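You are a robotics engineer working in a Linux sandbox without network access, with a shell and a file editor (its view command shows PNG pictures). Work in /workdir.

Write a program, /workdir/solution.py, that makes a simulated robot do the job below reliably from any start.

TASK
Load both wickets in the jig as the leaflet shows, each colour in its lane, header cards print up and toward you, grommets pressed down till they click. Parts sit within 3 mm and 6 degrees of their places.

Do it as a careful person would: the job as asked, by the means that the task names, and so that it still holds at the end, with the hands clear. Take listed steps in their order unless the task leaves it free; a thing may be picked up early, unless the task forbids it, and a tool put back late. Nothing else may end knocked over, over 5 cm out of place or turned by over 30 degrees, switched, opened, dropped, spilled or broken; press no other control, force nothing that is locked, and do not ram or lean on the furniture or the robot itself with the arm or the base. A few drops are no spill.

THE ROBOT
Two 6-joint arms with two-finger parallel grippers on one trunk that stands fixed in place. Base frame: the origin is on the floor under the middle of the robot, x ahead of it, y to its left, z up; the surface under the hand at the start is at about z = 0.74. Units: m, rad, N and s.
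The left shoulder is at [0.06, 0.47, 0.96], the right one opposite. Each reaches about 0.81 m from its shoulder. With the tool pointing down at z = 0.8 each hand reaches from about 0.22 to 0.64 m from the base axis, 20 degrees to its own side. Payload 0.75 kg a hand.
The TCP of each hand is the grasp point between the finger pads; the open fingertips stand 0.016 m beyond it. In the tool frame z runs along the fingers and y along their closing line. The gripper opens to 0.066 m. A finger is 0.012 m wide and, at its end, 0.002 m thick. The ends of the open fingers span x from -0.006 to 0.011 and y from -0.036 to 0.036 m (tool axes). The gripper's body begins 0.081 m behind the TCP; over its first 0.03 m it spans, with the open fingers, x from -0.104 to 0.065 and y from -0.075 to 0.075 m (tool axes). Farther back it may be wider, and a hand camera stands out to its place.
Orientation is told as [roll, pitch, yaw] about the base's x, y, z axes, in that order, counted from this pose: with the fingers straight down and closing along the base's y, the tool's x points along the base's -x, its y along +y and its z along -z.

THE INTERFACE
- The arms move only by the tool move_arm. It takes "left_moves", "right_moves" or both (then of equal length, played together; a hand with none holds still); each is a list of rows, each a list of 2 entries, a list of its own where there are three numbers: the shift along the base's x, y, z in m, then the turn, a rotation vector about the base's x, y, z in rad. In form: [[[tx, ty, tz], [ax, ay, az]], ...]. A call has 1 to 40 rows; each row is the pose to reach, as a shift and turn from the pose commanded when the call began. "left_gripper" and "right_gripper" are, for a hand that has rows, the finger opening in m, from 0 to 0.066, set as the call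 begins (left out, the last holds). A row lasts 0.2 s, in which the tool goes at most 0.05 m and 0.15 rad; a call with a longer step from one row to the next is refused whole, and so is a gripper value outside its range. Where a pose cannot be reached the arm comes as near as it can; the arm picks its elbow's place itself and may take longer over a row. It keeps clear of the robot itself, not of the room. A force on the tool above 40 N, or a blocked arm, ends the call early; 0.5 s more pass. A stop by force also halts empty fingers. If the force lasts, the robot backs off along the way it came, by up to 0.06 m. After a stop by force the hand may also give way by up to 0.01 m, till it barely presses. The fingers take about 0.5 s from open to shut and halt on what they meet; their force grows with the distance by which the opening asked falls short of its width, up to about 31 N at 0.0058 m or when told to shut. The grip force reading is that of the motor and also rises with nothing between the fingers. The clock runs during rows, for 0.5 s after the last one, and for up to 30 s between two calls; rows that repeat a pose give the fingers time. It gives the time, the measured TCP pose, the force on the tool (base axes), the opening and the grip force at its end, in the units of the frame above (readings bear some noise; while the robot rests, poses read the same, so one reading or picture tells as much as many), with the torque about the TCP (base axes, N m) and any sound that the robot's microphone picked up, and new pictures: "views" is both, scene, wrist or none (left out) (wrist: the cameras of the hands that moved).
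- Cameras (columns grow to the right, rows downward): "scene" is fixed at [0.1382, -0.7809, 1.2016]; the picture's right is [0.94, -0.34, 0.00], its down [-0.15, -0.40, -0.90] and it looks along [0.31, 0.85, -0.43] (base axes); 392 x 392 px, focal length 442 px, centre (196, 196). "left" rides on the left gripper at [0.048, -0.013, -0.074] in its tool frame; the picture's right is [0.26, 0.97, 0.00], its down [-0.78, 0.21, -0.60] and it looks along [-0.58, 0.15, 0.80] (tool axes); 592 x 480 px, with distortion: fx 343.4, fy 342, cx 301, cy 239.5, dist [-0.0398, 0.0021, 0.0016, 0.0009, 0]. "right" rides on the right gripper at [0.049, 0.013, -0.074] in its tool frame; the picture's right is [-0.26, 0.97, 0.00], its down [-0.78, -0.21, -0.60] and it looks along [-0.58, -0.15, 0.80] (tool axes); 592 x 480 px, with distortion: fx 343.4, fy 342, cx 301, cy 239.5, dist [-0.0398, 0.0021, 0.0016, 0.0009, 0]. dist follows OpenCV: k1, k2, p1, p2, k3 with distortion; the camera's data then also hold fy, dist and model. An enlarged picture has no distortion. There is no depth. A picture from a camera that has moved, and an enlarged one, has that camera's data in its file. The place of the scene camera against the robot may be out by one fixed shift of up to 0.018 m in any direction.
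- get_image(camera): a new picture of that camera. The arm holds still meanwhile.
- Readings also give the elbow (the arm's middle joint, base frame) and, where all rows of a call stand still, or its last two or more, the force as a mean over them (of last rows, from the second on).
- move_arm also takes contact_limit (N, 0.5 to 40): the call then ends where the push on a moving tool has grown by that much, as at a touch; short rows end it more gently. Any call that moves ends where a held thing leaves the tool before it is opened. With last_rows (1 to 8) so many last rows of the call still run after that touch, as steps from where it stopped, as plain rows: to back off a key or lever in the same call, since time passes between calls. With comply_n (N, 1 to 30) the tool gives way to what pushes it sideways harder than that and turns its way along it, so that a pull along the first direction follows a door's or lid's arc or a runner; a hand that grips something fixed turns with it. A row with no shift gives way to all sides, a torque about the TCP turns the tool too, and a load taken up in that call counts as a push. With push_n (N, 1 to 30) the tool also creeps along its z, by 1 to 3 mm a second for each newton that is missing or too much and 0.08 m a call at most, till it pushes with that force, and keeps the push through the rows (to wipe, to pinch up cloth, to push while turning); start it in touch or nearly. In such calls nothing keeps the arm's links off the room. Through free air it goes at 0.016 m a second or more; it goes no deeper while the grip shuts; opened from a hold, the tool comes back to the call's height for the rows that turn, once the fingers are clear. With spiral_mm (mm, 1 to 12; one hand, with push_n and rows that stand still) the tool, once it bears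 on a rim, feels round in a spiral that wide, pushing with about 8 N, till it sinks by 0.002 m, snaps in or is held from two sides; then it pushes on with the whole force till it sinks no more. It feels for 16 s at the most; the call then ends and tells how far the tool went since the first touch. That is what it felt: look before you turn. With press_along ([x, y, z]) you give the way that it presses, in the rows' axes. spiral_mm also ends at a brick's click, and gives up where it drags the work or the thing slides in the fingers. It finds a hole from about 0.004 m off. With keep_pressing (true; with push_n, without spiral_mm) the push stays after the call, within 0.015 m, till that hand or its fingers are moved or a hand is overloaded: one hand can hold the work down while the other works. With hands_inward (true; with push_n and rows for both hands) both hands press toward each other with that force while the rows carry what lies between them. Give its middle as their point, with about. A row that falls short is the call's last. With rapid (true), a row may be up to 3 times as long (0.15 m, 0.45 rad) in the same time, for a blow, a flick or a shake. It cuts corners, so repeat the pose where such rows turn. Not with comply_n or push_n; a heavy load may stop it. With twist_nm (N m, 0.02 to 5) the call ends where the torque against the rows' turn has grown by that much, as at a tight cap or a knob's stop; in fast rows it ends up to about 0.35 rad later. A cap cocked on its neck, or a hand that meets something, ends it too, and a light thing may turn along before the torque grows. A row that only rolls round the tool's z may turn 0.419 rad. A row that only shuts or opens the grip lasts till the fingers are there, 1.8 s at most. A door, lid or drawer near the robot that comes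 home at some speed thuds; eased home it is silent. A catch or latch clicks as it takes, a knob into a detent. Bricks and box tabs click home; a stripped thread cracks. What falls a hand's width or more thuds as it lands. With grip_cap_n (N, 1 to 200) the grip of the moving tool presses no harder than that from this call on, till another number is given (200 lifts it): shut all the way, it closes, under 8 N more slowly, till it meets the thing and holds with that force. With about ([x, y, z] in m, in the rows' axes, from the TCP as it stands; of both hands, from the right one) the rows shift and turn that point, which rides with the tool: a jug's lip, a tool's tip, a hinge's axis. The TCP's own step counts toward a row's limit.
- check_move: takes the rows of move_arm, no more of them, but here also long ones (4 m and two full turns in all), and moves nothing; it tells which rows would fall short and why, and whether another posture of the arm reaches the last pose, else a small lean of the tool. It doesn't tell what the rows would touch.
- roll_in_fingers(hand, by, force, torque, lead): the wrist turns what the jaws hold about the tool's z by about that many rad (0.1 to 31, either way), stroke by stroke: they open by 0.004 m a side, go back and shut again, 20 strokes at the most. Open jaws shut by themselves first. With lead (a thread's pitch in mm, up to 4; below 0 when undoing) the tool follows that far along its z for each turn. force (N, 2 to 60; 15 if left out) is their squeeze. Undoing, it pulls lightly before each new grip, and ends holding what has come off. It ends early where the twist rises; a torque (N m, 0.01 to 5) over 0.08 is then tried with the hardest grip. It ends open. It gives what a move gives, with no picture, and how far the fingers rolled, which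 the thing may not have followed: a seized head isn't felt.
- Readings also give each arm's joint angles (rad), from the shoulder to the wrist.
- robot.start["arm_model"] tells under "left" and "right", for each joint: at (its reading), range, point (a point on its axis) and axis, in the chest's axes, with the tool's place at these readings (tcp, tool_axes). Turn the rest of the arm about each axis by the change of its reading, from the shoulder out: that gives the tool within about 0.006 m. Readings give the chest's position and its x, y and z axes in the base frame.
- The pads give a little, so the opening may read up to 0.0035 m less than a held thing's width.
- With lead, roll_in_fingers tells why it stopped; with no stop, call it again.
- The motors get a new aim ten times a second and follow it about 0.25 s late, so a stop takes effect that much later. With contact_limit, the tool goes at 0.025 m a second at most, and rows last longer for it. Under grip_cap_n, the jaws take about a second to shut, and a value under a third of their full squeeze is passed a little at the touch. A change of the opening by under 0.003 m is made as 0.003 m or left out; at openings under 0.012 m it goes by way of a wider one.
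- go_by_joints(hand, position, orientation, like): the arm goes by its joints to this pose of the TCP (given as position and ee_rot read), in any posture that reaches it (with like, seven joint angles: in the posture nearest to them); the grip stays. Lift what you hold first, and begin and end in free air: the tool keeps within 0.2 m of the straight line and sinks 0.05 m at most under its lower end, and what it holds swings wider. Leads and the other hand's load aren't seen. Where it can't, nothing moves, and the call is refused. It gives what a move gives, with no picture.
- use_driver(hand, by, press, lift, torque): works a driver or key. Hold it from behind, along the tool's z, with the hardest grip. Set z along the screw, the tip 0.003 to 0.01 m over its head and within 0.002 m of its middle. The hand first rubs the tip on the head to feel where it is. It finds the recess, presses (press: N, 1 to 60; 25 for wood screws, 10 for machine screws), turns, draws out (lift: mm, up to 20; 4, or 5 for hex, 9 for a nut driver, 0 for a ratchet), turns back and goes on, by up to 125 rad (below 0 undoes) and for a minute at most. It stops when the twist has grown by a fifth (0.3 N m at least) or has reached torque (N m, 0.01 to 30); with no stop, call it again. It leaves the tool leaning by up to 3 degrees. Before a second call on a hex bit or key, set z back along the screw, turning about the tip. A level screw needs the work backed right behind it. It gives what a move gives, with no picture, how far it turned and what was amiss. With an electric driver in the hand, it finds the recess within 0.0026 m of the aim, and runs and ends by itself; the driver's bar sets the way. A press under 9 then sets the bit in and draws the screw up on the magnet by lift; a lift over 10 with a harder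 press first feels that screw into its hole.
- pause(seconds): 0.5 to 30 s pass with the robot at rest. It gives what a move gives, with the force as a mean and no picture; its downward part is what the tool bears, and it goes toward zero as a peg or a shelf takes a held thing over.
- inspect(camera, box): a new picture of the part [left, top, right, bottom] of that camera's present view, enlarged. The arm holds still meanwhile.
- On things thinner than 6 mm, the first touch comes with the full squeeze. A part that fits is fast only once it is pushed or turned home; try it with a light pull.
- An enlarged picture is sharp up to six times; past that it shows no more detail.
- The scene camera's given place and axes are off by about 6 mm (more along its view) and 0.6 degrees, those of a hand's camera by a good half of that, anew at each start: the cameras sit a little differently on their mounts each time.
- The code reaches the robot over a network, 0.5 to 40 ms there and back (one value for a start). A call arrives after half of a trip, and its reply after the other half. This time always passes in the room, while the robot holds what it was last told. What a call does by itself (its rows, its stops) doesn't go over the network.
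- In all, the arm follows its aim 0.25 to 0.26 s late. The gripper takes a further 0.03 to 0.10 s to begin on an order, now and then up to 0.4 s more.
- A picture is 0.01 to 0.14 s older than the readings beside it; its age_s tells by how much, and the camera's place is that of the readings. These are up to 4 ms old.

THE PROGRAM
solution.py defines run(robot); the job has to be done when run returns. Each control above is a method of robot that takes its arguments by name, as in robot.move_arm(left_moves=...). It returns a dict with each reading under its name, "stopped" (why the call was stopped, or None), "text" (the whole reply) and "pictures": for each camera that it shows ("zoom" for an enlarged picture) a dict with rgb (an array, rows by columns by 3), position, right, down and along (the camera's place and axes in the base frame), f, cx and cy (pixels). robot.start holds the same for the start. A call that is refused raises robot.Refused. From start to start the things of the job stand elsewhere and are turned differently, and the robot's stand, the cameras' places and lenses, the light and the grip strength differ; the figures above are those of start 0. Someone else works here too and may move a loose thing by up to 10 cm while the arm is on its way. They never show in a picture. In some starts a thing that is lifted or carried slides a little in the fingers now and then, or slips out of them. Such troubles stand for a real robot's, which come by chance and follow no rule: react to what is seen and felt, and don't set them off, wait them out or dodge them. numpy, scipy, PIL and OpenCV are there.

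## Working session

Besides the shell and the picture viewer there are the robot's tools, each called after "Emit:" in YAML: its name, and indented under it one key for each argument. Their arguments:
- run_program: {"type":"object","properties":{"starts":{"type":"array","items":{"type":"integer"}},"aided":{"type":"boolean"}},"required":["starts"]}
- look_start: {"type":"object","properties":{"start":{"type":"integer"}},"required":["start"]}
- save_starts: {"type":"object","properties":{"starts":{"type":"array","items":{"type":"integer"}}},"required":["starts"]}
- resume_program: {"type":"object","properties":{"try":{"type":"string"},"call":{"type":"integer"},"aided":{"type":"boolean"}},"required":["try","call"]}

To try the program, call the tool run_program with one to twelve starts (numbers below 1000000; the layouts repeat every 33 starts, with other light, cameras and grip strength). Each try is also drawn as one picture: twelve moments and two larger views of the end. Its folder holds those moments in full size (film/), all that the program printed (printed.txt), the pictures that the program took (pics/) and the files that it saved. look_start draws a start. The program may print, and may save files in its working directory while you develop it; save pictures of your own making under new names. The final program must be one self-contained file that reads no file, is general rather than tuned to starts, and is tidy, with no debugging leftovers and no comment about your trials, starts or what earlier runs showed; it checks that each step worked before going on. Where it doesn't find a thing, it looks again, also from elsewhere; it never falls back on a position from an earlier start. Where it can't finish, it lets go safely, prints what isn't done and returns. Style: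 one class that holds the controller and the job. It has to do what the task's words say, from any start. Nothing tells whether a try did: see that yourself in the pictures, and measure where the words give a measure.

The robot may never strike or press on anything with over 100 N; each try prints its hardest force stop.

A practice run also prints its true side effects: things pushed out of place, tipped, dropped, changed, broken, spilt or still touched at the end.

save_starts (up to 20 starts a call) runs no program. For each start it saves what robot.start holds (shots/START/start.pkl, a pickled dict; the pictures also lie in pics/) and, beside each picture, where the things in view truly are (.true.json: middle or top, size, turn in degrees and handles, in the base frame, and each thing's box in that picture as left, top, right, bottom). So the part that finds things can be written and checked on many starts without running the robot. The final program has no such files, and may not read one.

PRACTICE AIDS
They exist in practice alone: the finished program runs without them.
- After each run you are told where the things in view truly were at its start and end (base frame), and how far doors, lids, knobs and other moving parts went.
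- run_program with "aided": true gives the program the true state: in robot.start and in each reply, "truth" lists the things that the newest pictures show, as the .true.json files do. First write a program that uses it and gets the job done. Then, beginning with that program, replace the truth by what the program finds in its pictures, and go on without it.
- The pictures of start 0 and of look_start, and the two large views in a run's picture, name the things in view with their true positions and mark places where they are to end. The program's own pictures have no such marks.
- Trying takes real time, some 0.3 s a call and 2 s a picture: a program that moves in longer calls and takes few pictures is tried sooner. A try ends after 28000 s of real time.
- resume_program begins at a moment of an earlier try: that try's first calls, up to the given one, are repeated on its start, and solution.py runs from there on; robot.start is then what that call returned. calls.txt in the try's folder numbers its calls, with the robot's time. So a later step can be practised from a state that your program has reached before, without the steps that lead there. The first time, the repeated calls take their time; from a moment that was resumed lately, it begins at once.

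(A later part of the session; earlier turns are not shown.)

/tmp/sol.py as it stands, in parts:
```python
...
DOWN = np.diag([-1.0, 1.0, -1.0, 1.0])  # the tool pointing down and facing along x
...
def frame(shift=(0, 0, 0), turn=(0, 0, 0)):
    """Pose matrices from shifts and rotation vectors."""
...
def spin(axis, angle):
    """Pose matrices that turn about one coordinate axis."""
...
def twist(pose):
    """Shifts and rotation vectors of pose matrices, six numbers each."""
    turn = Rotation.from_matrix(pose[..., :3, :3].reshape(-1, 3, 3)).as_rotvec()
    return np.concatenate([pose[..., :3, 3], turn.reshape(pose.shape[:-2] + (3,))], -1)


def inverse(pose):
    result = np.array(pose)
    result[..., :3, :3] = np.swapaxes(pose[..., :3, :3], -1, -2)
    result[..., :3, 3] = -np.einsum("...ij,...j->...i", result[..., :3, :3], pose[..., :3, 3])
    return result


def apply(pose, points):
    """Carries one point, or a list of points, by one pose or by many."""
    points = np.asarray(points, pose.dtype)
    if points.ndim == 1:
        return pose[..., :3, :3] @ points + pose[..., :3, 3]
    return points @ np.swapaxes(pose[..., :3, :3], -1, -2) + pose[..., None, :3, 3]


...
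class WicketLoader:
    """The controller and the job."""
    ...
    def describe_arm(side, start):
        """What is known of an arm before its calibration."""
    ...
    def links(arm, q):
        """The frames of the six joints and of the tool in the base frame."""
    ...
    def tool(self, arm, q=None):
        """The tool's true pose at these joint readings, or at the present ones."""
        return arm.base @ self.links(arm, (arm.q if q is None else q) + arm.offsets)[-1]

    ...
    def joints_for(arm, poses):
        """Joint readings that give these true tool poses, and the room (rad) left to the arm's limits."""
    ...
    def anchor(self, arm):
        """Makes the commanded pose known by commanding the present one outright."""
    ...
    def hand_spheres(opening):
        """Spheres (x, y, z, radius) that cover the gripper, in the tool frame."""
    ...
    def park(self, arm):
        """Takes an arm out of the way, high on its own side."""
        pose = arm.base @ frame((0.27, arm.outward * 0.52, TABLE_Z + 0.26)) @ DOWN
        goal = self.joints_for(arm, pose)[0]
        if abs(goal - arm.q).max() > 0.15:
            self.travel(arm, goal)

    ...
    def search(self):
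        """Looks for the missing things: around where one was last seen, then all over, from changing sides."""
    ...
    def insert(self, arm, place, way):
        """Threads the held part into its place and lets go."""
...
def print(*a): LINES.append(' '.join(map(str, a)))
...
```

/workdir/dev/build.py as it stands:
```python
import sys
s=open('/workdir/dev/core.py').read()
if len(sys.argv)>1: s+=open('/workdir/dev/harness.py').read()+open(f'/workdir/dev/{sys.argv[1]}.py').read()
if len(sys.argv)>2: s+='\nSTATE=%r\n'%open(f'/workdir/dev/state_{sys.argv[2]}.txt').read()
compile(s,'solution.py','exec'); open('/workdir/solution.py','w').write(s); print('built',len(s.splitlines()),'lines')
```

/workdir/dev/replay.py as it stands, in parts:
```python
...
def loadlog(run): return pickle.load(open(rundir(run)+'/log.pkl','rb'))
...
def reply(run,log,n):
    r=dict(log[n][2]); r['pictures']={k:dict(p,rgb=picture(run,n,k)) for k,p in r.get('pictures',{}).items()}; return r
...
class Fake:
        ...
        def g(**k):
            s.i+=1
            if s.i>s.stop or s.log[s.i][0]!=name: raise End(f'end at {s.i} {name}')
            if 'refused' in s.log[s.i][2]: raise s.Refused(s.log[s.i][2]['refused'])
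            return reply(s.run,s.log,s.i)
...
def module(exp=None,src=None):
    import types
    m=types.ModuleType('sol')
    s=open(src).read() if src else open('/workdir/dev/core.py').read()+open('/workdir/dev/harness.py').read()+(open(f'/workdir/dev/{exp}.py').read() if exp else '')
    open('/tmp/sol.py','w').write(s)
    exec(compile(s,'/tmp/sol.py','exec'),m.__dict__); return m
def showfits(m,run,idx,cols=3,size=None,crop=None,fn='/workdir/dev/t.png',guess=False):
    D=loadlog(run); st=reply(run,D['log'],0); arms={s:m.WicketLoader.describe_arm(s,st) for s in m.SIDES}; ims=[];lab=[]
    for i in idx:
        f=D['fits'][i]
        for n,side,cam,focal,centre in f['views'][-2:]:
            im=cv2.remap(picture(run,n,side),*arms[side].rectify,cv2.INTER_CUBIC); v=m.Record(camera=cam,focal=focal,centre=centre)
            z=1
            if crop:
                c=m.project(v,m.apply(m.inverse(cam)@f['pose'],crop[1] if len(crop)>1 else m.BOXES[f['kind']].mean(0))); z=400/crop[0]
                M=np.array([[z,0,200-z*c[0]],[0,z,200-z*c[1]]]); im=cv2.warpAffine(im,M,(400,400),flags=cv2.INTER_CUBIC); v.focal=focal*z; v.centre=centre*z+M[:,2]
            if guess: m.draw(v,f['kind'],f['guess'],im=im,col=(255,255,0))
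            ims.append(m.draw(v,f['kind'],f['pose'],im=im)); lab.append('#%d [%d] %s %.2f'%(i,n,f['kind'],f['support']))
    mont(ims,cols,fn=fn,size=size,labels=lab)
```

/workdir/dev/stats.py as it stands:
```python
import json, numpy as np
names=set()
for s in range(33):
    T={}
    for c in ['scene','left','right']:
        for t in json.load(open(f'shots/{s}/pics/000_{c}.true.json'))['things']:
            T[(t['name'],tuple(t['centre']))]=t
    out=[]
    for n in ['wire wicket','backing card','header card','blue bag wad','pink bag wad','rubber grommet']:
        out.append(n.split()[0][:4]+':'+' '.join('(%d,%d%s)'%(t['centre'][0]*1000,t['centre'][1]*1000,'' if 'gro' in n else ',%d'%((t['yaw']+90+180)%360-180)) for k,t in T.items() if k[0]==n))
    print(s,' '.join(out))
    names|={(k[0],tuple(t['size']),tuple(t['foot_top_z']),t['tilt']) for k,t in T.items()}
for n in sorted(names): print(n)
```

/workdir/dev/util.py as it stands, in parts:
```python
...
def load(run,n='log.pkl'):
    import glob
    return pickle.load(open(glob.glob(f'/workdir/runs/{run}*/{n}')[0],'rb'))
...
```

View /workdir/start0/pics/000_scene.png

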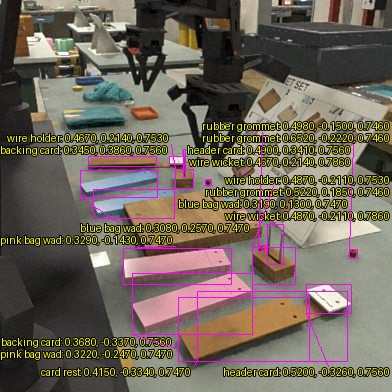

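```bash
cd /workdir && python dev/stats.py | cut -c1-330; cat dev/t4.py; python - <<'E'
import json
d=json.load(open('shots/1/pics/000_scene.true.json')); print(d.keys()); print(d['things'][0])
E
```

```text
0 wire:(467,214,-16) (487,-211,9) back:(345,386,-17) (368,-337,4) head:(490,341,-17) (520,-326,4) blue:(319,130,2) (308,257,9) pink:(329,-143,-8) (322,-247,7) rubb:(522,185) (652,-222) (498,-150)
1 wire:(534,247,18) (553,-55,20) back:(369,451,-4) (318,-259,-27) head:(521,440,-4) (453,-328,-27) blue:(372,236,3) (337,360,4) pink:(309,-48,-1) (298,-130,0) rubb:(599,387) (347,516) (496,-45)
2 wire:(487,237,0) back:(342,458,3) (323,-245,9) head:(494,467,3) (473,-221,9) blue:(585,117,-92) (282,279,22) pink:(343,-61,9) (328,-150,-1) rubb:(609,344) (658,-130) (565,-159)
3 wire:(503,382,-31) (553,-7,11) back:(330,531,14) (418,-251,18) head:(477,567,14) (563,-204,18) blue:(356,308,-1) (349,386,3) pink:(310,-8,2) (369,-105,5) rubb:(585,220) (571,334) (256,56) (577,79)
4 wire:(469,63,-11) (454,-239,7) back:(348,245,0) (323,-445,13) head:(500,245,0) (471,-411,13) blue:(307,74,5) (342,170,2) pink:(309,-290,22) (596,-491,107) rubb:(529,152) (517,-318)
5 wire:(522,161,-23) (485,-228,-6) back:(350,383,-17) (407,-375,-16) head:(495,338,-17) (554,-416,-16) blue:(326,154,-4) (310,252,1) pink:(336,-175,6) (334,-257,1) rubb:(564,40) (619,231) (541,-283) (542,-193)
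6 wire:(497,269,-3) (589,-57,18) back:(348,445,0) (329,-290,-5) head:(500,445,0) (480,-303,-5) blue:(291,265,-15) (309,369,-1) pink:(310,-72,3) (362,-151,1) rubb:(398,561) (489,500) (595,126) (574,-150)
7 wire:(608,182,10) (591,-99,11) back:(346,412,-2) (376,-288,-1) head:(498,406,-2) (528,-290,-1) blue:(420,208,-6) (421,305,-6) pink:(414,-118,-2) (449,-205,3) rubb:(603,344) (395,496) (592,-165) (495,-363)
8 wire:(553,186,6) (574,-158,-13) back:(388,317,18) (366,-371,-16) head:(533,363,18) (512,-413,-16) blue:(379,180,4) (415,472,-170) pink:(360,-142,-11) (476,-265,1) rubb:(609,-49) (672,282) (598,-289) (627,49)
9 wire:(500,193,3) (538,-209,19) back:(430,306,0) (354,-440,14) head:(582,305,0) (501,-402,14) blue:(398,115,0) (359,206,-10) pink:(389,-220,-177) (379,-314,-1) rubb:(618,88) (546,61) (539,-329)
10 wire:(540,253,31) (578,-119,-8) back:(406,412,1) (388,-341,4) head:(558,414,1) (539,-330,4) blue:(345,206,-14) (362,309,-3) pink:(358,-131,1) (401,-215,3) rubb:(552,470) (632,-301)
11 wire:(590,179,12) back:(449,428,9) (348,-295,0) head:(599,453,9) (500,-295,0) blue:(337,224,-174) (332,319,1) pink:(363,-129,-2) (374,-217,0) rubb:(551,293) (621,27) (482,-357)
12 wire:(568,196,-33) (614,-189,-2) back:(463,360,4) (398,-345,0) head:(615,372,4) (550,-345,0) blue:(378,155,-16) (422,255,1) pink:(402,-151,-16) (418,-264,-2) rubb:(460,434) (544,-420) (599,-120)
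13 wire:(515,308,-28) back:(342,484,-3) (348,-195,0) head:(494,475,-3) (500,-195,0) blue:(329,304,-2) (341,400,-1) pink:(380,-17,174) (368,-112,-3) rubb:(469,372) (344,557) (349,-270) (489,-83)
14 wire:(579,366,-9) (560,9,-6) back:(406,481,-9) (452,-184,4) head:(556,458,-9) (604,-174,4) blue:(403,305,-1) (380,386,5) pink:(415,-12,-7) (414,-98,1) rubb:(525,312) (289,-128) (619,50)
15 wire:(540,186,29) (507,-226,12) back:(344,397,-9) (480,-351,-7) head:(494,373,-9) (631,-369,-7) blue:(344,152,-16) (351,263,6) pink:(313,-164,-6) (365,-261,2) rubb:(547,114) (703,316) (621,-96) (576,-180)
16 wire:(484,156,29) (634,-117,-25) back:(524,347,-2) (386,-351,2) head:(676,342,-2) (538,-346,2) blue:(371,202,78) (549,459,-168) pink:(350,-169,-9) (399,-268,-2) rubb:(626,-22) (645,118) (600,-295) (431,-435)
17 wire:(536,250,7) back:(403,479,-6) (354,-244,3) head:(554,462,-6) (506,-235,3) blue:(343,281,-3) (295,368,-4) pink:(369,-62,0) (310,-142,-4) rubb:(571,361) (318,-361) (631,-98)
18 wire:(589,222,-18) (552,-109,-14) back:(364,446,-1) (472,-270,5) head:(516,445,-1) (623,-256,5) blue:(296,274,-2) (440,352,179) pink:(372,-63,-169) (337,-169,3) rubb:(378,506) (300,549) (498,-197)
19 wire:(484,152,-20) (548,-256,-3) back:(314,282,1) (409,-386,-3) head:(466,285,1) (560,-393,-3) blue:(337,120,-175) (338,204,-1) pink:(360,-184,2) (320,-289,-7) rubb:(323,347) (519,304) (426,-464) (593,-15)
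20 wire:(562,149,8) (502,-217,-9) back:(355,308,-6) (341,-409,-11) head:(506,293,-6) (490,-439,-11) blue:(340,110,-3) (409,212,4) pink:(317,-223,2) (359,-309,7) rubb:(564,46) (570,9)
21 wire:(555,306,-16) (574,-59,2) back:(354,540,-9) (481,-206,7) head:(504,517,-9) (632,-188,7) blue:(393,301,-11) (346,411,-6) pink:(403,14,-6) (425,-89,-14) rubb:(572,386) (609,411) (586,211) (431,-291)
22 wire:(572,256,12) (623,-86,24) back:(396,458,-2) (398,-245,0) head:(548,453,-2) (550,-245,0) blue:(408,236,-4) (385,350,165) pink:(400,-58,8) (431,-161,4) rubb:(538,323) (463,516) (642,-328)
23 wire:(523,208,14) (562,-152,15) back:(398,395,0) (374,-294,4) head:(550,395,0) (526,-283,4) blue:(355,192,-9) (369,309,2) pink:(385,-86,-3) (389,-195,13) rubb:(587,311) (587,-86) (597,-226)
24 wire:(538,314,-27) (448,-53,-2) back:(313,467,5) (379,-280,3) head:(465,480,5) (530,-272,3) blue:(339,274,4) (346,364,6) pink:(297,-45,-1) (347,-144,2) rubb:(553,120) (578,-209) (470,-123)
25 wire:(491,-282,31) back:(370,336,7) (298,-411,-3) head:(521,355,7) (450,-419,-3) blue:(305,88,-5) (381,187,-10) pink:(334,-218,5) (450,-506,179) rubb:(498,107) (549,-24) (521,-413)
26 wire:(518,191,-19) (528,-143,-9) back:(438,399,3) (312,-332,-13) head:(590,408,3) (460,-367,-13) blue:(375,213,169) (368,313,-1) pink:(307,-92,-3) (376,-172,0) rubb:(548,334) (321,471) (247,116) (590,-169)
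27 wire:(534,319,32) back:(303,454,-5) (367,-259,-4) head:(454,441,-5) (519,-268,-4) blue:(305,269,2) (343,357,4) pink:(330,-65,11) (347,-169,-2) rubb:(551,104) (626,-170) (351,-328)
28 wire:(562,247,5) (547,-92,11) back:(290,453,2) (348,-245,0) head:(442,458,2) (500,-245,0) blue:(296,255,5) (417,370,0) pink:(335,-61,-4) (351,-167,-4) rubb:(587,393) (615,-250) (237,-280)
29 wire:(595,194,20) back:(347,447,4) (311,-272,-3) head:(499,456,4) (463,-279,-3) blue:(339,246,-11) (328,348,3) pink:(376,-56,-5) (316,-156,8) rubb:(561,86) (467,-337) (519,-256)
30 wire:(523,255,18) (558,-70,-6) back:(364,487,-13) (383,-240,4) head:(512,454,-13) (535,-230,4) blue:(360,243,9) (405,355,1) pink:(416,-53,2) (389,-148,-2) rubb:(577,272) (542,-338) (395,-325)
31 wire:(601,227,8) (617,-3,14) back:(353,457,8) (378,-257,-11) head:(504,478,8) (527,-287,-11) blue:(368,256,4) (329,358,6) pink:(328,-57,6) (323,-163,2) rubb:(429,573) (454,343) (586,124) (466,-112)
32 wire:(583,371,15) (583,-62,-1) back:(407,521,-5) (383,-194,0) head:(535,-195,0) blue:(286,254,86) (405,405,3) pink:(377,-307,-25) (406,-95,14) rubb:(481,323) (617,300) (499,-307) (610,90)
('backing card', (0.056, 0.186, 0.004), (0.754, 0.758), 0)
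('blue bag wad', (0.056, 0.186, 0.014), (0.74, 0.754), 0)
('card rest', (0.036, 0.26, 0.014), (0.74, 0.754), 0)
('header card', (0.056, 0.042, 0.004), (0.754, 0.758), 0)
('leaflet', (0.42, 0.193, 0.265), (0.74, 1.005), 0)
('pink bag wad', (0.056, 0.186, 0.014), (0.74, 0.754), 0)
('rubber grommet', (0.014, 0.013, 0.012), (0.74, 0.752), 0)
('wire holder', (0.064, 0.044, 0.026), (0.74, 0.766), 0)
('wire wicket', (0.036, 0.004, 0.082), (0.745, 0.827), 0)
import sys,time; sys.path.insert(0,'/workdir/dev')
from replay import *
m=module('e1'); np.set_printoptions(precision=1,suppress=True)
NAMES={'wire wicket':'wicket','backing card':'backing','header card':'header','blue bag wad':'blue','pink bag wad':'pink','rubber grommet':'grommet','wire holder':'holder','card rest':'rest','leaflet':'leaflet'}
def setup(run):
    D=loadlog(run); job=m.Dev(m.Tap(Fake(run))); job.verbose=False
    for a,d in zip(job.arms,D['extra']['arms']):
        for k,v in d.items():
            if k!='sightings': setattr(a,k,v)
    job.add('jig',np.eye(4)); views=[]
    for n,side,q,op in D['extra']['views']:
        a=job.arms[m.SIDES.index(side)]
        im=cv2.remap(picture(run,n,side).astype('f4'),*a.rectify,cv2.INTER_CUBIC,borderMode=cv2.BORDER_REPLICATE)
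        v=m.Record(arm=a,q=q,opening=op,image=cv2.GaussianBlur(im,(0,0),.7),focal=a.focal,centre=a.centre,camera=job.tool(a,q)@a.mount,n=n); job.mask_fingers(v); views.append(v)
    T={}
    for l in D['log']:
        for t in l[2].get('truth',[]) or []: T[(NAMES.get(t['name'],t['name']),tuple(t['centre']))]=t
    return job,views,T
def compare(job,T):
    B=m.inverse(job.arms[0].base); out=[]; used=set()
    for th in job.things[1:]:
        c=m.apply(B@th.pose,m.BOXES[th.kind].mean(0)); cand=[(np.linalg.norm(c-k[1]),k) for k in T if k[0]==th.kind]
        if not cand: out.append('%s ??'%th.kind); continue
        d,k=min(cand); used.add(k); dy=(np.degrees(m.heading(B@th.pose))-(T[k]['yaw']+90)+180)%360-180
        out.append('%s %.0f%s'%(th.kind[:4],d*1e3,'' if th.kind=='grommet' else '/%.0f'%dy))
    print('  ',', '.join(out),'| MISSED',[k for k in T if k not in used and k[0] in m.COUNTS], job.missing())
if __name__=='__main__':
  for s in sys.argv[1:]:
    run='014_start'+s; job,views,T=setup(run); t=time.time(); job.survey(views)
    print(run,len(views),'%.0fs'%(time.time()-t),[ (k[1],T[k]['yaw']) for k in T if k[0]=='leaflet'], (m.inverse(job.arms[0].base)[:2,3]*1e3)); compare(job,T)
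    print('   sup',*['%.2f'%max(f['support'] for f in job.fits if f['pose'] is th.pose) for th in job.things[1:]])
dict_keys(['time_s', 'things'])
{'name': 'wire wicket', 'centre': [0.534, 0.247, 0.786], 'size': [0.036, 0.004, 0.082], 'yaw': -72.0, 'tilt': 0, 'foot_top_z': [0.745, 0.827]}
```

```bash
cd /workdir && python - <<'E'
import json,pickle,numpy as np,glob
out=[]
for s in range(33):
    T={}
    for c in ['scene','left','right']:
        for t in json.load(open(f'shots/{s}/pics/000_{c}.true.json'))['things']: T[(t['name'],tuple(t['centre']))]=t
    st=pickle.load(open(f'shots/{s}/start.pkl','rb'))
    out.append('%d:%s'%(s,[(k[1][:2],t['yaw']) for k,t in T.items() if k[0]=='leaflet']))
print(' '.join(out)); print(st['chest position'], np.round(st['arm_model']['left']['range'],2).tolist())
E
ls runs | tr '\n' ' '; grep -h -B3 "left the tool" runs/02*/dev.txt | cut -c1-150 | head -30
```

```text
0:[] 1:[] 2:[] 3:[] 4:[] 5:[] 6:[] 7:[] 8:[] 9:[] 10:[] 11:[] 12:[] 13:[] 14:[] 15:[] 16:[] 17:[] 18:[] 19:[] 20:[] 21:[] 22:[] 23:[] 24:[] 25:[((0.681, 0.003), -92.0)] 26:[] 27:[] 28:[] 29:[] 30:[] 31:[] 32:[]
[0.0001, 0.0001, 0.9601] [[-3.05, 3.05], [-1.82, 1.22], [0.0, 0.0], [0.03, 3.11], [-3.05, 3.05], [-1.83, 2.2], [-3.05, 3.05]]
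002_start1 003_start1 005_start1 006_start1 007_start14 007_start2 007_start6 007_start9 008_start0 009_start0 010_start0 011_start3 012_start3 013_start16 013_start3 013_start4 014_start16 014_start2 014_start3 014_start32 014_start4 014_start9 015_start16 016_start16 017_start16 017_start4 018_start4 019_start4 020_start16 021_start16 022_start16 023_start16 024_start16 025_start16 026_start0 026_start1 026_start2 026_start3 027_start0 028_start0 [149] PICK wick r c3.4 y60 l25 at(0,-16,50)
  [195] thread x21 (-0.6 -0.8 -8.5)
[203] PICK back l c1.0 y-0 l10 at(-77,0,-1)
  [222] STOPPED stopped in row 16 (left hand): the held thing left the tool; the commanded pose is now the measured one
Trouble: the left arm was stopped: stopped in row 16 (left hand): the held thing left the tool; the commanded pose is now the measured one
--
[256] PICK blue l c0.5 y-0 l-5 at(-77,0,4)
  [292] thread x19 (-0.9 -0.1 -5.4)
[300] PICK pink r c2.2 y-0 l20 at(-92,0,6)
  [315] STOPPED stopped in row 10 (right hand): the held thing left the tool; the commanded pose is now the measured one
Trouble: the right arm was stopped: stopped in row 10 (right hand): the held thing left the tool; the commanded pose is now the measured one
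--
Trouble: the fingers missed the backing
[293] PICK back r c14.9 y180 l25 at(-47,0,0) VIA(-241,-365,0,107)
Trouble: the right arm stays off its aim
  [320] STOPPED stopped in row 13 (right hand): the held thing left the tool; the commanded pose is now the measured one
Trouble: the right arm was stopped: stopped in row 13 (right hand): the held thing left the tool; the commanded pose is now the measured one
```

```bash
cd /workdir && grep -v "TEXT" runs/026_start3/dev.txt | cut -c1-140 | tail -32; cat dev/t8.py dev/t9.py; ls runs/026_start3 runs/026_start3/film
```

```text
[78] PICK wick l c0.3 y-0 l5 at(0,0,68)
  [117] thread x22 (-1.5 0.7 -6.3)
[127] PICK wick l c4.0 y-60 l30 at(0,16,68)
  [165] thread x17 (-1.4 0.9 -7.5)
[173] PICK back l c0.6 y-0 l-5 at(-77,0,-2)
  [213] thread x23 (-0.8 0.8 -6.7)
[222] PICK back r c12.0 y-0 l-5 at(-77,0,-2) VIA(-233,-362,0,104)
[250] PICK back r c8.9 y-0 l35 at(-137,0,1)
Trouble: the fingers missed the backing
[273] PICK back r c8.9 y-0 l35 at(-137,0,1)
Trouble: the fingers missed the backing
[293] PICK back r c14.9 y180 l25 at(-47,0,0) VIA(-241,-365,0,107)
Trouble: the right arm stays off its aim
  [320] STOPPED stopped in row 13 (right hand): the held thing left the tool; the commanded pose is now the measured one
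Trouble: the right arm was stopped: stopped in row 13 (right hand): the held thing left the tool; the commanded pose is now the measured one
[331] PICK back r c6.5 y180 l-5 at(-77,0,-2) VIA(-234,-409,0,-84)
[361] PICK back l c2.9 y-0 l25 at(-92,0,0)
Trouble: the left arm stays off its aim
[371] PICK back l c2.9 y-0 l25 at(-92,0,0)
Trouble: the left arm stays off its aim
[380] PICK back l c2.9 y-0 l25 at(-92,0,0)
Trouble: the left arm stays off its aim
[389] PICK back l c2.9 y-0 l25 at(-92,0,0)
Trouble: the left arm stays off its aim
Giving up: too many troubles
import sys,io,contextlib; sys.path.insert(0,'/workdir/dev')
from replay import *
run=sys.argv[1]; m=module(src=rundir(run)+'/solution.py'); rec=[]
of=m.WicketLoader.follow
def follow(s,arm,wp,*a,**k):
    q0=arm.q.copy(); c0=arm.command.copy()
    of(s,arm,wp,*a,**k); rec.append(dict(n=s.n(),side=arm.side,q0=q0,c0=c0,wp=np.array(wp),q=arm.q.copy(),who=sys._getframe(1).f_code.co_name,P=(arm.held.pose.copy() if arm.held else s.tool(arm)@m.frame(m.TIP)),F=s.reply[arm.side+'_wrist_force'],T=s.reply[arm.side+'_ft_torque'],t=s.reply['time_s']))
m.WicketLoader.follow=follow
with contextlib.redirect_stdout(io.StringIO()):
    try: job=m.run(Fake(run))
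    except End: pass
pickle.dump(rec,open(f'/tmp/rec_{run}.pkl','wb'))
import pickle,sys,numpy as np
rec=pickle.load(open(f'/tmp/rec_{sys.argv[1]}.pkl','rb'))
f=lambda v:' '.join('%5.1f'%(x*1e3) for x in v)
for r in rec:
    if int(sys.argv[2])<=r['n']<=int(sys.argv[3]):
        print(r['n'],r['who'][:4],'cmd',f(r['wp'][-1]-r['c0']),'| got',f(r['q']-r['q0']),'| lead',f(r['wp'][-1]-r['q']),'| P',f(r['P'][:3,3]))
runs/026_start3:
calls.txt
dev.txt
film
film.png
log.pkl
pics
printed.txt
solution.py

runs/026_start3/film:
00_0s.png
01_24s.png
02_57s.png
03_81s.png
04_107s.png
05_170s.png
06_211s.png
07_291s.png
08_363s.png
09_451s.png
10_626s.png
11_658s.png
```

```bash
cd /workdir && cat > dev/e4.py <<'E'
VERBOSE=()
def experiment(job):
    job.verbose=False; job.extra=[]
    for arm in job.arms: job.anchor(arm)
    for arm in job.arms: job.park(arm)
    rng=np.random.default_rng(1)
    for arm in job.arms:
        n=0
        while n<220:
            p=rng.uniform((0.14,-0.35,0.76),(0.42,0.55,0.9))*(1,arm.outward,1)
            pose=arm.base@frame(p)@spin(2,rng.uniform(-np.pi,np.pi))@spin(1,rng.uniform(-0.9,0.9))@DOWN
            q,room=job.joints_for(arm,pose)
            if room<-0.1 or abs(job.tool(arm,q)-pose).max()>1e-4: continue
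            n+=1
            path=np.linspace(arm.command,q,31)[1:]
            start=job.links(arm,arm.command)[-1]; poses=job.links(arm,path)[-1]
            turns=twist(poses@inverse(start))[:,3:]
            moves=[[(P[:3,3]-start[:3,3]).tolist(),t.tolist()] for P,t in zip(poses,turns)]
            try: r=job.robot._r.check_move(**{arm.side+'_moves':moves}); txt={k:v for k,v in r.items() if k!='pictures'}
            except job.robot.Refused as e: txt={'text':'REFUSED '+str(e)}
            job.extra.append((arm.side,path,room,txt))
E
python dev/build.py e4
```

```text
built 1486 lines
```

Emit:
run_program:
  starts: [3]
  aided: true

```text
start 3: the program ran to its end; ended at 13 s after 444 calls; force stops 0; side effects: none; picture: runs/029_start3/film.png
truly, at the start (base frame, m): wire wicket middle [0.503, 0.382, 0.786], turned -121.0 degrees; backing card middle [0.33, 0.531, 0.756], turned -76.0 degrees; blue bag wad middle [0.356, 0.308, 0.747], turned -91.0 degrees; blue bag wad middle [0.349, 0.386, 0.747], turned -87.0 degrees; header card middle [0.477, 0.567, 0.756], turned -76.0 degrees; wire wicket middle [0.553, -0.007, 0.786], turned -79.0 degrees; backing card middle [0.418, -0.251, 0.756], turned -72.0 degrees; pink bag wad middle [0.31, -0.008, 0.747], turned -88.0 degrees; pink bag wad middle [0.369, -0.105, 0.747], turned -85.0 degrees; header card middle [0.563, -0.204, 0.756], turned -72.0 degrees; rubber grommet middle [0.585, 0.22, 0.746], turned 131.0 degrees; rubber grommet middle [0.571, 0.334, 0.746], turned 93.0 degrees; rubber grommet middle [0.256, 0.056, 0.746], turned 33.0 degrees; rubber grommet middle [0.577, 0.079, 0.746], turned 29.0 degrees; wire holder middle [0.503, 0.382, 0.753], turned -121.0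 degrees; wire holder middle [0.553, -0.007, 0.753], turned -79.0 degrees
truly, at the end (base frame, m): wire wicket middle [0.503, 0.382, 0.786], turned -121.0 degrees; backing card middle [0.33, 0.531, 0.756], turned -76.0 degrees; blue bag wad middle [0.356, 0.308, 0.747], turned -91.0 degrees; blue bag wad middle [0.349, 0.386, 0.747], turned -87.0 degrees; header card middle [0.477, 0.567, 0.756], turned -76.0 degrees; backing card middle [0.418, -0.251, 0.756], turned -72.0 degrees; pink bag wad middle [0.31, -0.008, 0.747], turned -88.0 degrees; pink bag wad middle [0.369, -0.105, 0.747], turned -85.0 degrees; header card middle [0.563, -0.204, 0.756], turned -72.0 degrees; rubber grommet middle [0.585, 0.22, 0.746], turned 131.0 degrees; rubber grommet middle [0.571, 0.334, 0.746], turned 93.0 degrees; card rest middle [0.375, 0.542, 0.747], turned -76.0 degrees; wire holder middle [0.503, 0.382, 0.753], turned -121.0 degrees; card rest middle [0.463, -0.237, 0.747], turned -72.0 degrees
real 36 s []
```

```bash
cd /workdir && cat > dev/t15.py <<'E'
import sys,re,collections; sys.path.insert(0,'/workdir/dev')
from replay import *
X=loadlog('029_start3')['extra']
C=collections.Counter(re.sub(r'-?\d+\.?\d*','N',x[3]['text'])[:260] for x in X)
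for k,v in C.most_common(8): print(v,k)
print(X[0][3].keys())
for x in X:
    if 'body' in x[3]['text']: print(x[3]); break
E
python dev/t15.py
```

```text
319 every row is in reach
11 left hand would fall short: row N (row N: the arm would meet the robot's body; short by N m and N rad; no clear posture reaches the last pose from here; it does with the tool turned by [N, N, N] rad about the base axes)
8 right hand would fall short: row N (row N: the arm would meet the robot's body; short by N m and N rad; no clear posture reaches the last pose from here; it does with the tool turned by [N, N, N] rad about the base axes)
8 right hand would fall short: row N, N, N (row N: the arm would meet the robot's body; short by N m and N rad; no clear posture reaches the last pose from here)
5 left hand would fall short: row N (row N: joint N at its end (N is at the shoulder); short by N m and N rad; another posture of the arm reaches the last pose)
5 left hand would fall short: row N, N, N, N, N, N (row N: the arm would meet the robot's body; short by N m and N rad; no clear posture reaches the last pose from here)
5 left hand would fall short: row N, N, N (row N: the arm would meet the robot's body; short by N m and N rad; no clear posture reaches the last pose from here)
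5 right hand would fall short: row N, N (row N: the arm would meet the robot's body; short by N m and N rad; no clear posture reaches the last pose from here)
dict_keys(['stopped', 'text', 'every row is in reach', 'truth'])
{'stopped': None, 'text': "left hand would fall short: row 25, 26, 27, 28, 29, 30 (row 25: the arm would meet the robot's body; short by 0.006 m and 0.087 rad; no clear posture reaches the last pose from here)", 'left hand would fall short': "row 25, 26, 27, 28, 29, 30 (row 25: the arm would meet the robot's body; short by 0.006 m and 0.087 rad; no clear posture reaches the last pose from here)", 'truth': [{'name': 'wire wicket', 'centre': [0.503, 0.382, 0.786], 'size': [0.036, 0.004, 0.082], 'yaw': -121.0, 'tilt': 0, 'foot_top_z': [0.745, 0.827]}, {'name': 'backing card', 'centre': [0.33, 0.531, 0.756], 'size': [0.056, 0.186, 0.004], 'yaw': -76.0, 'tilt': 0, 'foot_top_z': [0.754, 0.758]}, {'name': 'blue bag wad', 'centre': [0.356, 0.308, 0.747], 'size': [0.056, 0.186, 0.014], 'yaw': -91.0, 'tilt': 0, 'foot_top_z': [0.74, 0.754]}, {'name': 'blue bag wad', 'centre': [0.349, 0.386, 0.747], 'size': [0.056, 0.186, 0.014], 'yaw': -87.0, 'tilt': 0, 'foot_top_z': [0.74, 0.754]}, {'name': 'header card', 'centre': [0.477, 0.567, 0.756], 'size': [0.056, 0.042, 0.004], 'yaw': -76.0, 'tilt': 0, 'foot_top_z': [0.754, 0.758]}, {'name': 'wire wicket', 'centre': [0.553, -0.007, 0.786], 'size': [0.036, 0.004, 0.082], 'yaw': -79.0, 'tilt': 0, 'foot_top_z': [0.745, 0.827]}, {'name': 'backing card', 'centre': [0.418, -0.251, 0.756], 'size': [0.056, 0.186, 0.004], 'yaw': -72.0, 'tilt': 0, 'foot_top_z': [0.754, 0.758]}, {'name': 'pink bag wad', 'centre': [0.31, -0.008, 0.747], 'size': [0.056, 0.186, 0.014], 'yaw': -88.0, 'tilt': 0, 'foot_top_z': [0.74, 0.754]}, {'name': 'pink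 bag wad', 'centre': [0.369, -0.105, 0.747], 'size': [0.056, 0.186, 0.014], 'yaw': -85.0, 'tilt': 0, 'foot_top_z': [0.74, 0.754]}, {'name': 'header card', 'centre': [0.563, -0.204, 0.756], 'size': [0.056, 0.042, 0.004], 'yaw': -72.0, 'tilt': 0, 'foot_top_z': [0.754, 0.758]}, {'name': 'rubber grommet', 'centre': [0.585, 0.22, 0.746], 'size': [0.014, 0.013, 0.012], 'yaw': 131.0, 'tilt': 0, 'foot_top_z': [0.74, 0.752]}, {'name': 'rubber grommet', 'centre': [0.571, 0.334, 0.746], 'size': [0.014, 0.013, 0.012], 'yaw': 93.0, 'tilt': 0, 'foot_top_z': [0.74, 0.752]}, {'name': 'rubber grommet', 'centre': [0.256, 0.056, 0.746], 'size': [0.014, 0.013, 0.012], 'yaw': 33.0, 'tilt': 0, 'foot_top_z': [0.74, 0.752]}, {'name': 'rubber grommet', 'centre': [0.577, 0.079, 0.746], 'size': [0.014, 0.013, 0.012], 'yaw': 29.0, 'tilt': 0, 'foot_top_z': [0.74, 0.752]}, {'name': 'card rest', 'centre': [0.375, 0.542, 0.747], 'size': [0.036, 0.26, 0.014], 'yaw': -76.0, 'tilt': 0, 'foot_top_z': [0.74, 0.754]}, {'name': 'wire holder', 'centre': [0.503, 0.382, 0.753], 'size': [0.064, 0.044, 0.026], 'yaw': -121.0, 'tilt': 0, 'foot_top_z': [0.74, 0.766]}]}
```

```bash
cd /workdir && cat > dev/t15.py <<'E'
import sys,re,collections; sys.path.insert(0,'/workdir/dev')
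from replay import *
m=module(); D=loadlog('029_start3'); X=D['extra']; st=reply('029_start3',D['log'],0)
arms={s:m.WicketLoader.describe_arm(s,st) for s in m.SIDES}
im=np.full((700,1000,3),255,'u1')
def px(a,b,o): return (int(o+250-b*900),int(600-a*1200))
rows=[]
for side,path,room,t in X:
    arm=arms[side]; g=re.search(r'\(row (\d+): (the arm would meet)',t['text'])
    if not g and 'every' not in t['text']: continue
    q=path[int(g[1])-1] if g else path[-1]
    L=m.WicketLoader.links(arm,q); w=L[3][:3,3]*(1,arm.outward,1); e=L[2][:3,3]*(1,arm.outward,1); T=L[-1]
    col=((255,0,0) if room>0 else (255,160,0)) if g else (0,150,0)
    cv2.circle(im,px(w[0],w[1],100),3 if g else 2,col,-1)
    cv2.circle(im,(int(550+q[0]*arm.outward*-150+100),int(650-q[2]*200)),3 if g else 2,col,-1)
    if g: rows.append((q[0]*-arm.outward,*q[1:3],q[3]*-arm.outward,q[4],*w,*(T[:3,3]*(1,arm.outward,1)),room))
for a in np.arange(0,.5,.1): cv2.line(im,px(a,.4,100),px(a,-.2,100),(200,200,200)); cv2.putText(im,'%.1f'%a,px(a,-.2,100),0,.4,(0,0,0))
for b in np.arange(-.2,.4,.1): cv2.line(im,px(0,b,100),px(.45,b,100),(200,200,200)); cv2.putText(im,'%.1f'%b,px(-.02,b,100),0,.4,(0,0,0))
cv2.imwrite('dev/t.png',im[:,:,::-1])
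np.set_printoptions(precision=2,suppress=True,linewidth=200)
R=np.array(sorted(rows)); print(len(R)); print(R[R[:,-1]>0][::2])
E
python dev/t15.py
```

```text
85
[[-0.78  0.17  2.46  0.35  1.03  0.24  0.65  0.98  0.22  0.54  0.82  0.02]
 [-0.71 -0.39  2.59  0.25  1.22  0.2   0.59  1.09  0.19  0.52  0.9   0.04]
 [-0.63 -0.18  2.62  0.22  0.88  0.22  0.59  1.04  0.21  0.54  0.84  0.14]
 [-0.52 -0.5   2.74  0.55  1.31  0.19  0.54  1.07  0.18  0.42  0.91  0.  ]
 [-0.5  -0.37  2.86  1.37  0.65  0.17  0.53  1.02  0.3   0.47  0.88  0.05]
 [-0.4  -0.11  2.48  0.13  1.26  0.28  0.56  1.05  0.2   0.5   0.87  0.04]
 [-0.33 -0.31  2.68  0.59  1.24  0.23  0.53  1.05  0.2   0.41  0.89  0.1 ]
 [-0.19  0.12  2.52  0.18  1.    0.3   0.52  0.99  0.21  0.47  0.81  0.01]
 [-0.   -0.74  2.8  -0.12  0.75  0.17  0.47  1.08  0.23  0.49  0.89  0.01]
 [ 0.09 -0.21  2.8   0.72  0.58  0.21  0.46  1.01  0.22  0.38  0.83  0.17]
 [ 0.18 -0.25  2.67 -0.15  0.9   0.24  0.44  1.04  0.21  0.47  0.84  0.25]
 [ 0.29 -0.1   2.71 -0.48  0.72  0.23  0.42  1.01  0.23  0.48  0.82  0.1 ]
 [ 0.41  0.28  2.47  0.9   0.86  0.29  0.37  0.95  0.21  0.27  0.8   0.4 ]
 [ 0.59  0.33  2.24  0.12  1.25  0.32  0.3   0.97  0.21  0.34  0.82  0.45]
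 [ 0.61  0.12  2.4  -0.13  1.22  0.28  0.31  1.01  0.2   0.4   0.84  0.34]
 [ 0.69 -0.12  2.59 -0.02  0.78  0.22  0.34  1.03  0.21  0.35  0.83  0.02]
 [ 0.73  0.11  2.57  0.32  0.6   0.23  0.32  0.98  0.19  0.31  0.79  0.14]
 [ 0.82  0.27  2.19  0.35  1.09  0.28  0.23  1.    0.19  0.24  0.82  0.26]
 [ 0.9   0.33  2.16  0.03  1.05  0.27  0.21  0.99  0.22  0.26  0.8   0.34]
 [ 0.9   0.48  2.13  1.35  0.6   0.27  0.2   0.94  0.23  0.08  0.79  0.27]
 [ 0.95  0.17  2.27  0.28  0.8   0.24  0.22  1.02  0.19  0.21  0.82  0.1 ]
 [ 0.99  0.11  2.66 -0.77  0.28  0.17  0.3   0.97  0.22  0.3   0.78  0.01]
 [ 1.07  0.49  1.77  0.2   1.49  0.26  0.1   1.01  0.18  0.17  0.85  0.23]
 [ 1.12  0.07  2.34 -0.3   0.98  0.18  0.22  1.03  0.21  0.28  0.84  0.08]
 [ 1.13  0.71  1.58  0.5   0.75  0.26  0.05  0.95  0.22 -0.01  0.76  0.31]
 [ 1.16  0.36  1.94 -0.01  0.84  0.21  0.12  1.02  0.22  0.12  0.82  0.01]
 [ 1.18  0.56  1.67 -0.01  0.85  0.23  0.06  1.    0.23  0.04  0.8   0.22]
 [ 1.19  0.95  1.27  1.18  0.37  0.25 -0.01  0.9   0.24 -0.16  0.77  0.1 ]
 [ 1.22  0.71  1.36  0.05  1.31  0.24 -0.    1.    0.21  0.04  0.81  0.01]
 [ 1.27  0.87  1.2   0.13  0.82  0.22 -0.04  0.97  0.21 -0.09  0.77  0.18]
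 [ 1.3   0.66  1.37 -0.06  1.17  0.19 -0.01  1.03  0.2   0.    0.83  0.03]
 [ 1.32  1.15  0.6  -0.34  1.88  0.21 -0.11  0.97  0.24 -0.    0.81  0.05]
 [ 1.35  0.58  1.46 -0.05  1.05  0.16 -0.    1.04  0.18 -0.01  0.84  0.02]
 [ 1.39  0.96  0.74  0.06  1.61  0.17 -0.1   1.05  0.15 -0.07  0.85  0.03]]
```

```bash
cd /workdir && cat > dev/t16.py <<'E'
import sys,re; sys.path.insert(0,'/workdir/dev')
from replay import *
m=module(); D=loadlog('029_start3'); X=D['extra']; st=reply('029_start3',D['log'],0)
arms={s:m.WicketLoader.describe_arm(s,st) for s in m.SIDES}; S=m.WicketLoader.hand_spheres(0.066)
bad=[];ok=[]
for side,path,room,t in X:
    arm=arms[side]; g=re.search(r'\(row (\d+): (the arm would meet)',t['text'])
    if not g and 'every' not in t['text']: continue
    for q in ([path[int(g[1])-1]] if g else [path[-1]]):
        L=m.WicketLoader.links(arm,q); c=m.apply(L[-1],S[:,:3]); x=c[:,0]-S[:,3]; i=x.argmin()
        (bad if g else ok).append((x[i],c[i,1]*arm.outward,c[i,2],i,q[2],L[3][0,3],L[-1][0,3],q[0]*-arm.outward))
bad,ok=np.array(bad),np.array(ok); np.set_printoptions(precision=3,suppress=True,linewidth=200)
print(np.sort(bad[:,0])); print(np.sort(ok[:,0])[:40])
print(bad[np.argsort(-bad[:,0])][:14]); print(ok[np.argsort(ok[:,0])][:14])
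E
python dev/t16.py
```

```text
[0.078 0.081 0.085 0.086 0.086 0.086 0.09  0.098 0.101 0.102 0.102 0.102 0.107 0.107 0.11  0.114 0.114 0.114 0.115 0.115 0.116 0.117 0.117 0.117 0.12  0.122 0.127 0.127 0.127 0.128 0.129 0.131 0.133
 0.134 0.134 0.134 0.136 0.136 0.136 0.137 0.137 0.139 0.14  0.141 0.141 0.142 0.142 0.143 0.143 0.143 0.144 0.144 0.144 0.145 0.145 0.145 0.148 0.149 0.149 0.149 0.149 0.149 0.15  0.151 0.154 0.155
 0.157 0.157 0.16  0.16  0.161 0.161 0.161 0.165 0.165 0.166 0.166 0.168 0.17  0.17  0.174 0.175 0.176 0.178 0.178]
[0.055 0.064 0.066 0.067 0.069 0.082 0.084 0.086 0.093 0.098 0.098 0.099 0.102 0.103 0.103 0.106 0.107 0.114 0.116 0.117 0.118 0.119 0.119 0.123 0.124 0.124 0.126 0.128 0.128 0.13  0.13  0.13  0.137
 0.137 0.138 0.14  0.141 0.141 0.141 0.141]
[[ 0.178  0.319  0.813  4.     2.242  0.323  0.207  0.586]
 [ 0.178  0.32   0.843 42.     2.466  0.295  0.214  0.41 ]
 [ 0.176  0.5    0.87  42.     2.518  0.296  0.21  -0.19 ]
 [ 0.175  0.268  0.803  1.     2.308  0.315  0.207  0.546]
 [ 0.174  0.176  0.854 37.     2.272  0.295  0.213  0.702]
 [ 0.17   0.523  0.87  61.     2.587  0.273  0.219 -0.295]
 [ 0.17   0.158  0.864 67.     2.127  0.273  0.227  0.903]
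 [ 0.168  0.205  0.895 61.     2.156  0.27   0.217  0.899]
 [ 0.166  0.354  0.889 46.     2.399  0.281  0.203  0.612]
 [ 0.166  0.513  0.861  1.     2.468  0.309  0.203  0.076]
 [ 0.165  0.527  0.852  0.     2.515  0.297  0.199  0.144]
 [ 0.165 -0.09   0.845 67.     1.27   0.253  0.24   1.188]
 [ 0.161  0.097  0.929 61.     1.77   0.265  0.204  1.066]
 [ 0.161  0.33   0.878 61.     2.53   0.253  0.223  0.627]]
[[ 0.055  0.039  0.984 73.     1.606  0.163  0.168  1.34 ]
 [ 0.064  0.261  0.968 72.     2.455  0.172  0.177  1.088]
 [ 0.066  0.006  0.968 61.     1.677  0.137  0.158  1.392]
 [ 0.067  0.256  0.959 73.     2.551  0.147  0.194  1.141]
 [ 0.069  0.017  0.948 61.     1.318  0.128  0.145  1.436]
 [ 0.082 -0.01   0.985 78.     1.48   0.128  0.276  1.43 ]
 [ 0.084 -0.013  0.959 61.     1.718  0.135  0.185  1.394]
 [ 0.086  0.041  0.948 67.     1.5    0.173  0.163  1.33 ]
 [ 0.093  0.139  0.903 72.     2.114  0.147  0.251  1.315]
 [ 0.098 -0.013  1.015 78.     1.423  0.142  0.228  1.404]
 [ 0.098  0.155  0.95  60.     2.135  0.179  0.182  1.202]
 [ 0.099  0.399  0.96  61.     2.841  0.164  0.192  0.254]
 [ 0.102  0.224  0.982 60.     2.271  0.193  0.169  1.083]
 [ 0.103  0.204  1.01  78.     2.37   0.148  0.259  1.251]]
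```

```bash
cd /workdir && cat >> dev/t16.py <<'E'
print('-----')
def pts(arm,q):
    L=m.WicketLoader.links(arm,q); c=m.apply(L[...,-1] if 0 else L[-1],S[:,:3]); return np.column_stack([c[:,0]-S[:,3],c[:,1]*arm.outward,c[:,2]])
P=[];B=[]
for side,path,room,t in X:
    arm=arms[side]; g=re.search(r'\(row (\d+): (the arm would meet)',t['text'])
    if g: B.append(pts(arm,path[int(g[1])-1])); P+=[pts(arm,path[int(g[1])-2])]
    elif 'every' in t['text']: P.append(pts(arm,path[-1]))
A=np.vstack(P)
for y0,y1 in ((-.3,0),(0,.15),(.15,.3),(.3,.45),(.45,.7)):
    print(y0,[round(A[(A[:,2]>z)&(A[:,2]<z+.02)&(A[:,1]>y0)&(A[:,1]<y1),0].min(initial=9),3) for z in np.arange(.74,1.02,.02)])
for x0,z0 in ((.18,.87),(.185,.88),(.185,.9),(.19,.9),(.19,.92),(.2,.9)):
    hit=lambda p:((p[:,0]<x0)&(p[:,2]<z0)).any()
    print(x0,z0,'bad caught',np.mean([hit(p) for p in B]),'ok lost',np.mean([hit(p) for p in P]))
E
python dev/t16.py | sed -n '/-----/,$p' | sed 's/np.float64//g'
```

```text
-----
-0.3 [(0.248), (0.203), (0.194), (0.185), (0.16), (0.139), (0.116), (0.106), (0.1), (0.07), (0.084), (0.074), (0.082), (0.098), (0.089)]
0 [(0.232), (0.199), (0.188), (0.187), (0.119), (0.113), (0.105), (0.089), (0.085), (0.087), (0.069), (0.066), (0.055), (0.102), (0.101)]
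0.15 [(0.246), (0.196), (0.184), (0.183), (0.174), (0.127), (0.12), (0.114), (0.105), (0.109), (0.067), (0.064), (0.102), (0.103), (0.112)]
0.3 [(0.296), (0.182), (0.182), (0.182), (0.169), (0.143), (0.128), (0.114), (0.115), (0.112), (0.108), (0.091), (0.101), (0.109), (0.126)]
0.45 [(0.212), (0.171), (0.183), (0.179), (0.178), (0.161), (0.16), (0.153), (0.133), (0.125), (0.125), (0.095), (0.106), (0.117), (0.128)]
0.18 0.87 bad caught 0.8705882352941177 ok lost 0.21534653465346534
0.185 0.88 bad caught 0.9294117647058824 ok lost 0.3094059405940594
0.185 0.9 bad caught 0.9764705882352941 ok lost 0.3589108910891089
0.19 0.9 bad caught 0.9764705882352941 ok lost 0.39851485148514854
0.19 0.92 bad caught 0.9882352941176471 ok lost 0.4207920792079208
0.2 0.9 bad caught 0.9764705882352941 ok lost 0.42326732673267325
```

```bash
cd /workdir && cat > dev/t17.py <<'E'
import sys,re; sys.path.insert(0,'/workdir/dev')
from replay import *
m=module(); D=loadlog('029_start3'); X=D['extra']; st=reply('029_start3',D['log'],0)
arms={s:m.WicketLoader.describe_arm(s,st) for s in m.SIDES}; S=m.WicketLoader.hand_spheres(0.066)
np.set_printoptions(precision=3,suppress=True,linewidth=200)
P=[];B=[]
for side,path,room,t in X:
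    arm=arms[side]; g=re.search(r'\(row (\d+): (the arm would meet)',t['text'])
    f=lambda q:(m.WicketLoader.links(arm,q)[-1],q*arm.signs*(-1 if 0 else 1),m.WicketLoader.links(arm,q)[3][:3,3])
    if g: B.append(f(path[int(g[1])-1]))
    elif 'every' in t['text']: P.append(f(path[-1]))
def gap(T,x0,z0):
    c=m.apply(T,S[:,:3]); return (np.maximum(c[:,0]-x0,c[:,2]-z0)-S[:,3]).min()
for x0,z0 in ((.18,.82),(.185,.82),(.185,.83),(.185,.84),(.19,.84),(.185,.85)):
    print(x0,z0,'caught %.2f lost %.2f'%(np.mean([gap(b[0],x0,z0)<0 for b in B]),np.mean([gap(b[0],x0,z0)<0 for b in P])))
for b in B:
    if gap(b[0],.185,.84)>0: print('%.3f'%gap(b[0],.185,.84),b[1],b[2],b[0][:3,3])
E
python dev/t17.py
```

```text
0.18 0.82 caught 0.47 lost 0.01
0.185 0.82 caught 0.52 lost 0.01
0.185 0.83 caught 0.71 lost 0.02
0.185 0.84 caught 0.80 lost 0.05
0.19 0.84 caught 0.81 lost 0.06
0.185 0.85 caught 0.82 lost 0.08
0.045 [ 0.362 -0.616  2.668 -0.014  1.126  2.341] [0.192 0.42  1.1  ] [0.186 0.425 0.901]
0.019 [-0.444 -0.499  2.703  0.051  0.946  0.782] [0.196 0.535 1.074] [0.198 0.527 0.875]
0.029 [-0.405 -0.105  2.478  0.133  1.264 -2.261] [0.277 0.563 1.049] [0.201 0.503 0.874]
0.008 [-0.637 -0.18   2.69   0.615  0.955 -2.163] [0.207 0.578 1.024] [0.231 0.479 0.852]
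0.005 [ 0.144  0.074  2.515 -0.5    1.275  2.787] [0.297 0.436 0.999] [0.199 0.543 0.862]
0.039 [-0.5   -0.368  2.861  1.37   0.647  0.995] [0.173 0.532 1.022] [0.297 0.465 0.881]
0.012 [-0.838 -0.274  2.764  0.777  0.757  0.804] [0.166 0.588 1.026] [0.244 0.531 0.852]
0.018 [ 0.995 -0.137  2.795 -1.496  0.505 -0.807] [0.146 0.338 1.   ] [0.268 0.328 0.842]
0.037 [ 0.264 -0.658  2.736  0.222  1.004  1.816] [ 0.182 -0.437  1.088] [ 0.185 -0.398  0.892]
0.041 [-0.524 -0.5    2.736  0.551  1.309 -2.   ] [ 0.185 -0.542  1.067] [ 0.183 -0.424  0.905]
0.022 [-0.745  0.107  2.388  0.261  1.415  0.22 ] [ 0.26  -0.654  1.013] [ 0.197 -0.526  0.873]
0.004 [ 1.179  0.218  2.147 -0.113  0.734 -1.908] [ 0.187 -0.162  1.026] [ 0.205 -0.159  0.827]
0.013 [ 0.554 -0.644  2.813  0.076  0.837  2.511] [ 0.158 -0.409  1.067] [ 0.176 -0.385  0.869]
0.033 [-0.326 -0.313  2.68   0.586  1.236  0.316] [ 0.225 -0.526  1.049] [ 0.196 -0.406  0.892]
0.016 [ 0.076  0.055  2.468 -0.333  1.264  2.199] [ 0.309 -0.451  1.012] [ 0.203 -0.522  0.858]
0.036 [-0.709 -0.395  2.586  0.253  1.217 -2.022] [ 0.2   -0.59   1.085] [ 0.193 -0.522  0.898]
0.039 [-0.002 -0.744  2.804 -0.12   0.746 -2.742] [ 0.166 -0.47   1.08 ] [ 0.232 -0.486  0.892]
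```

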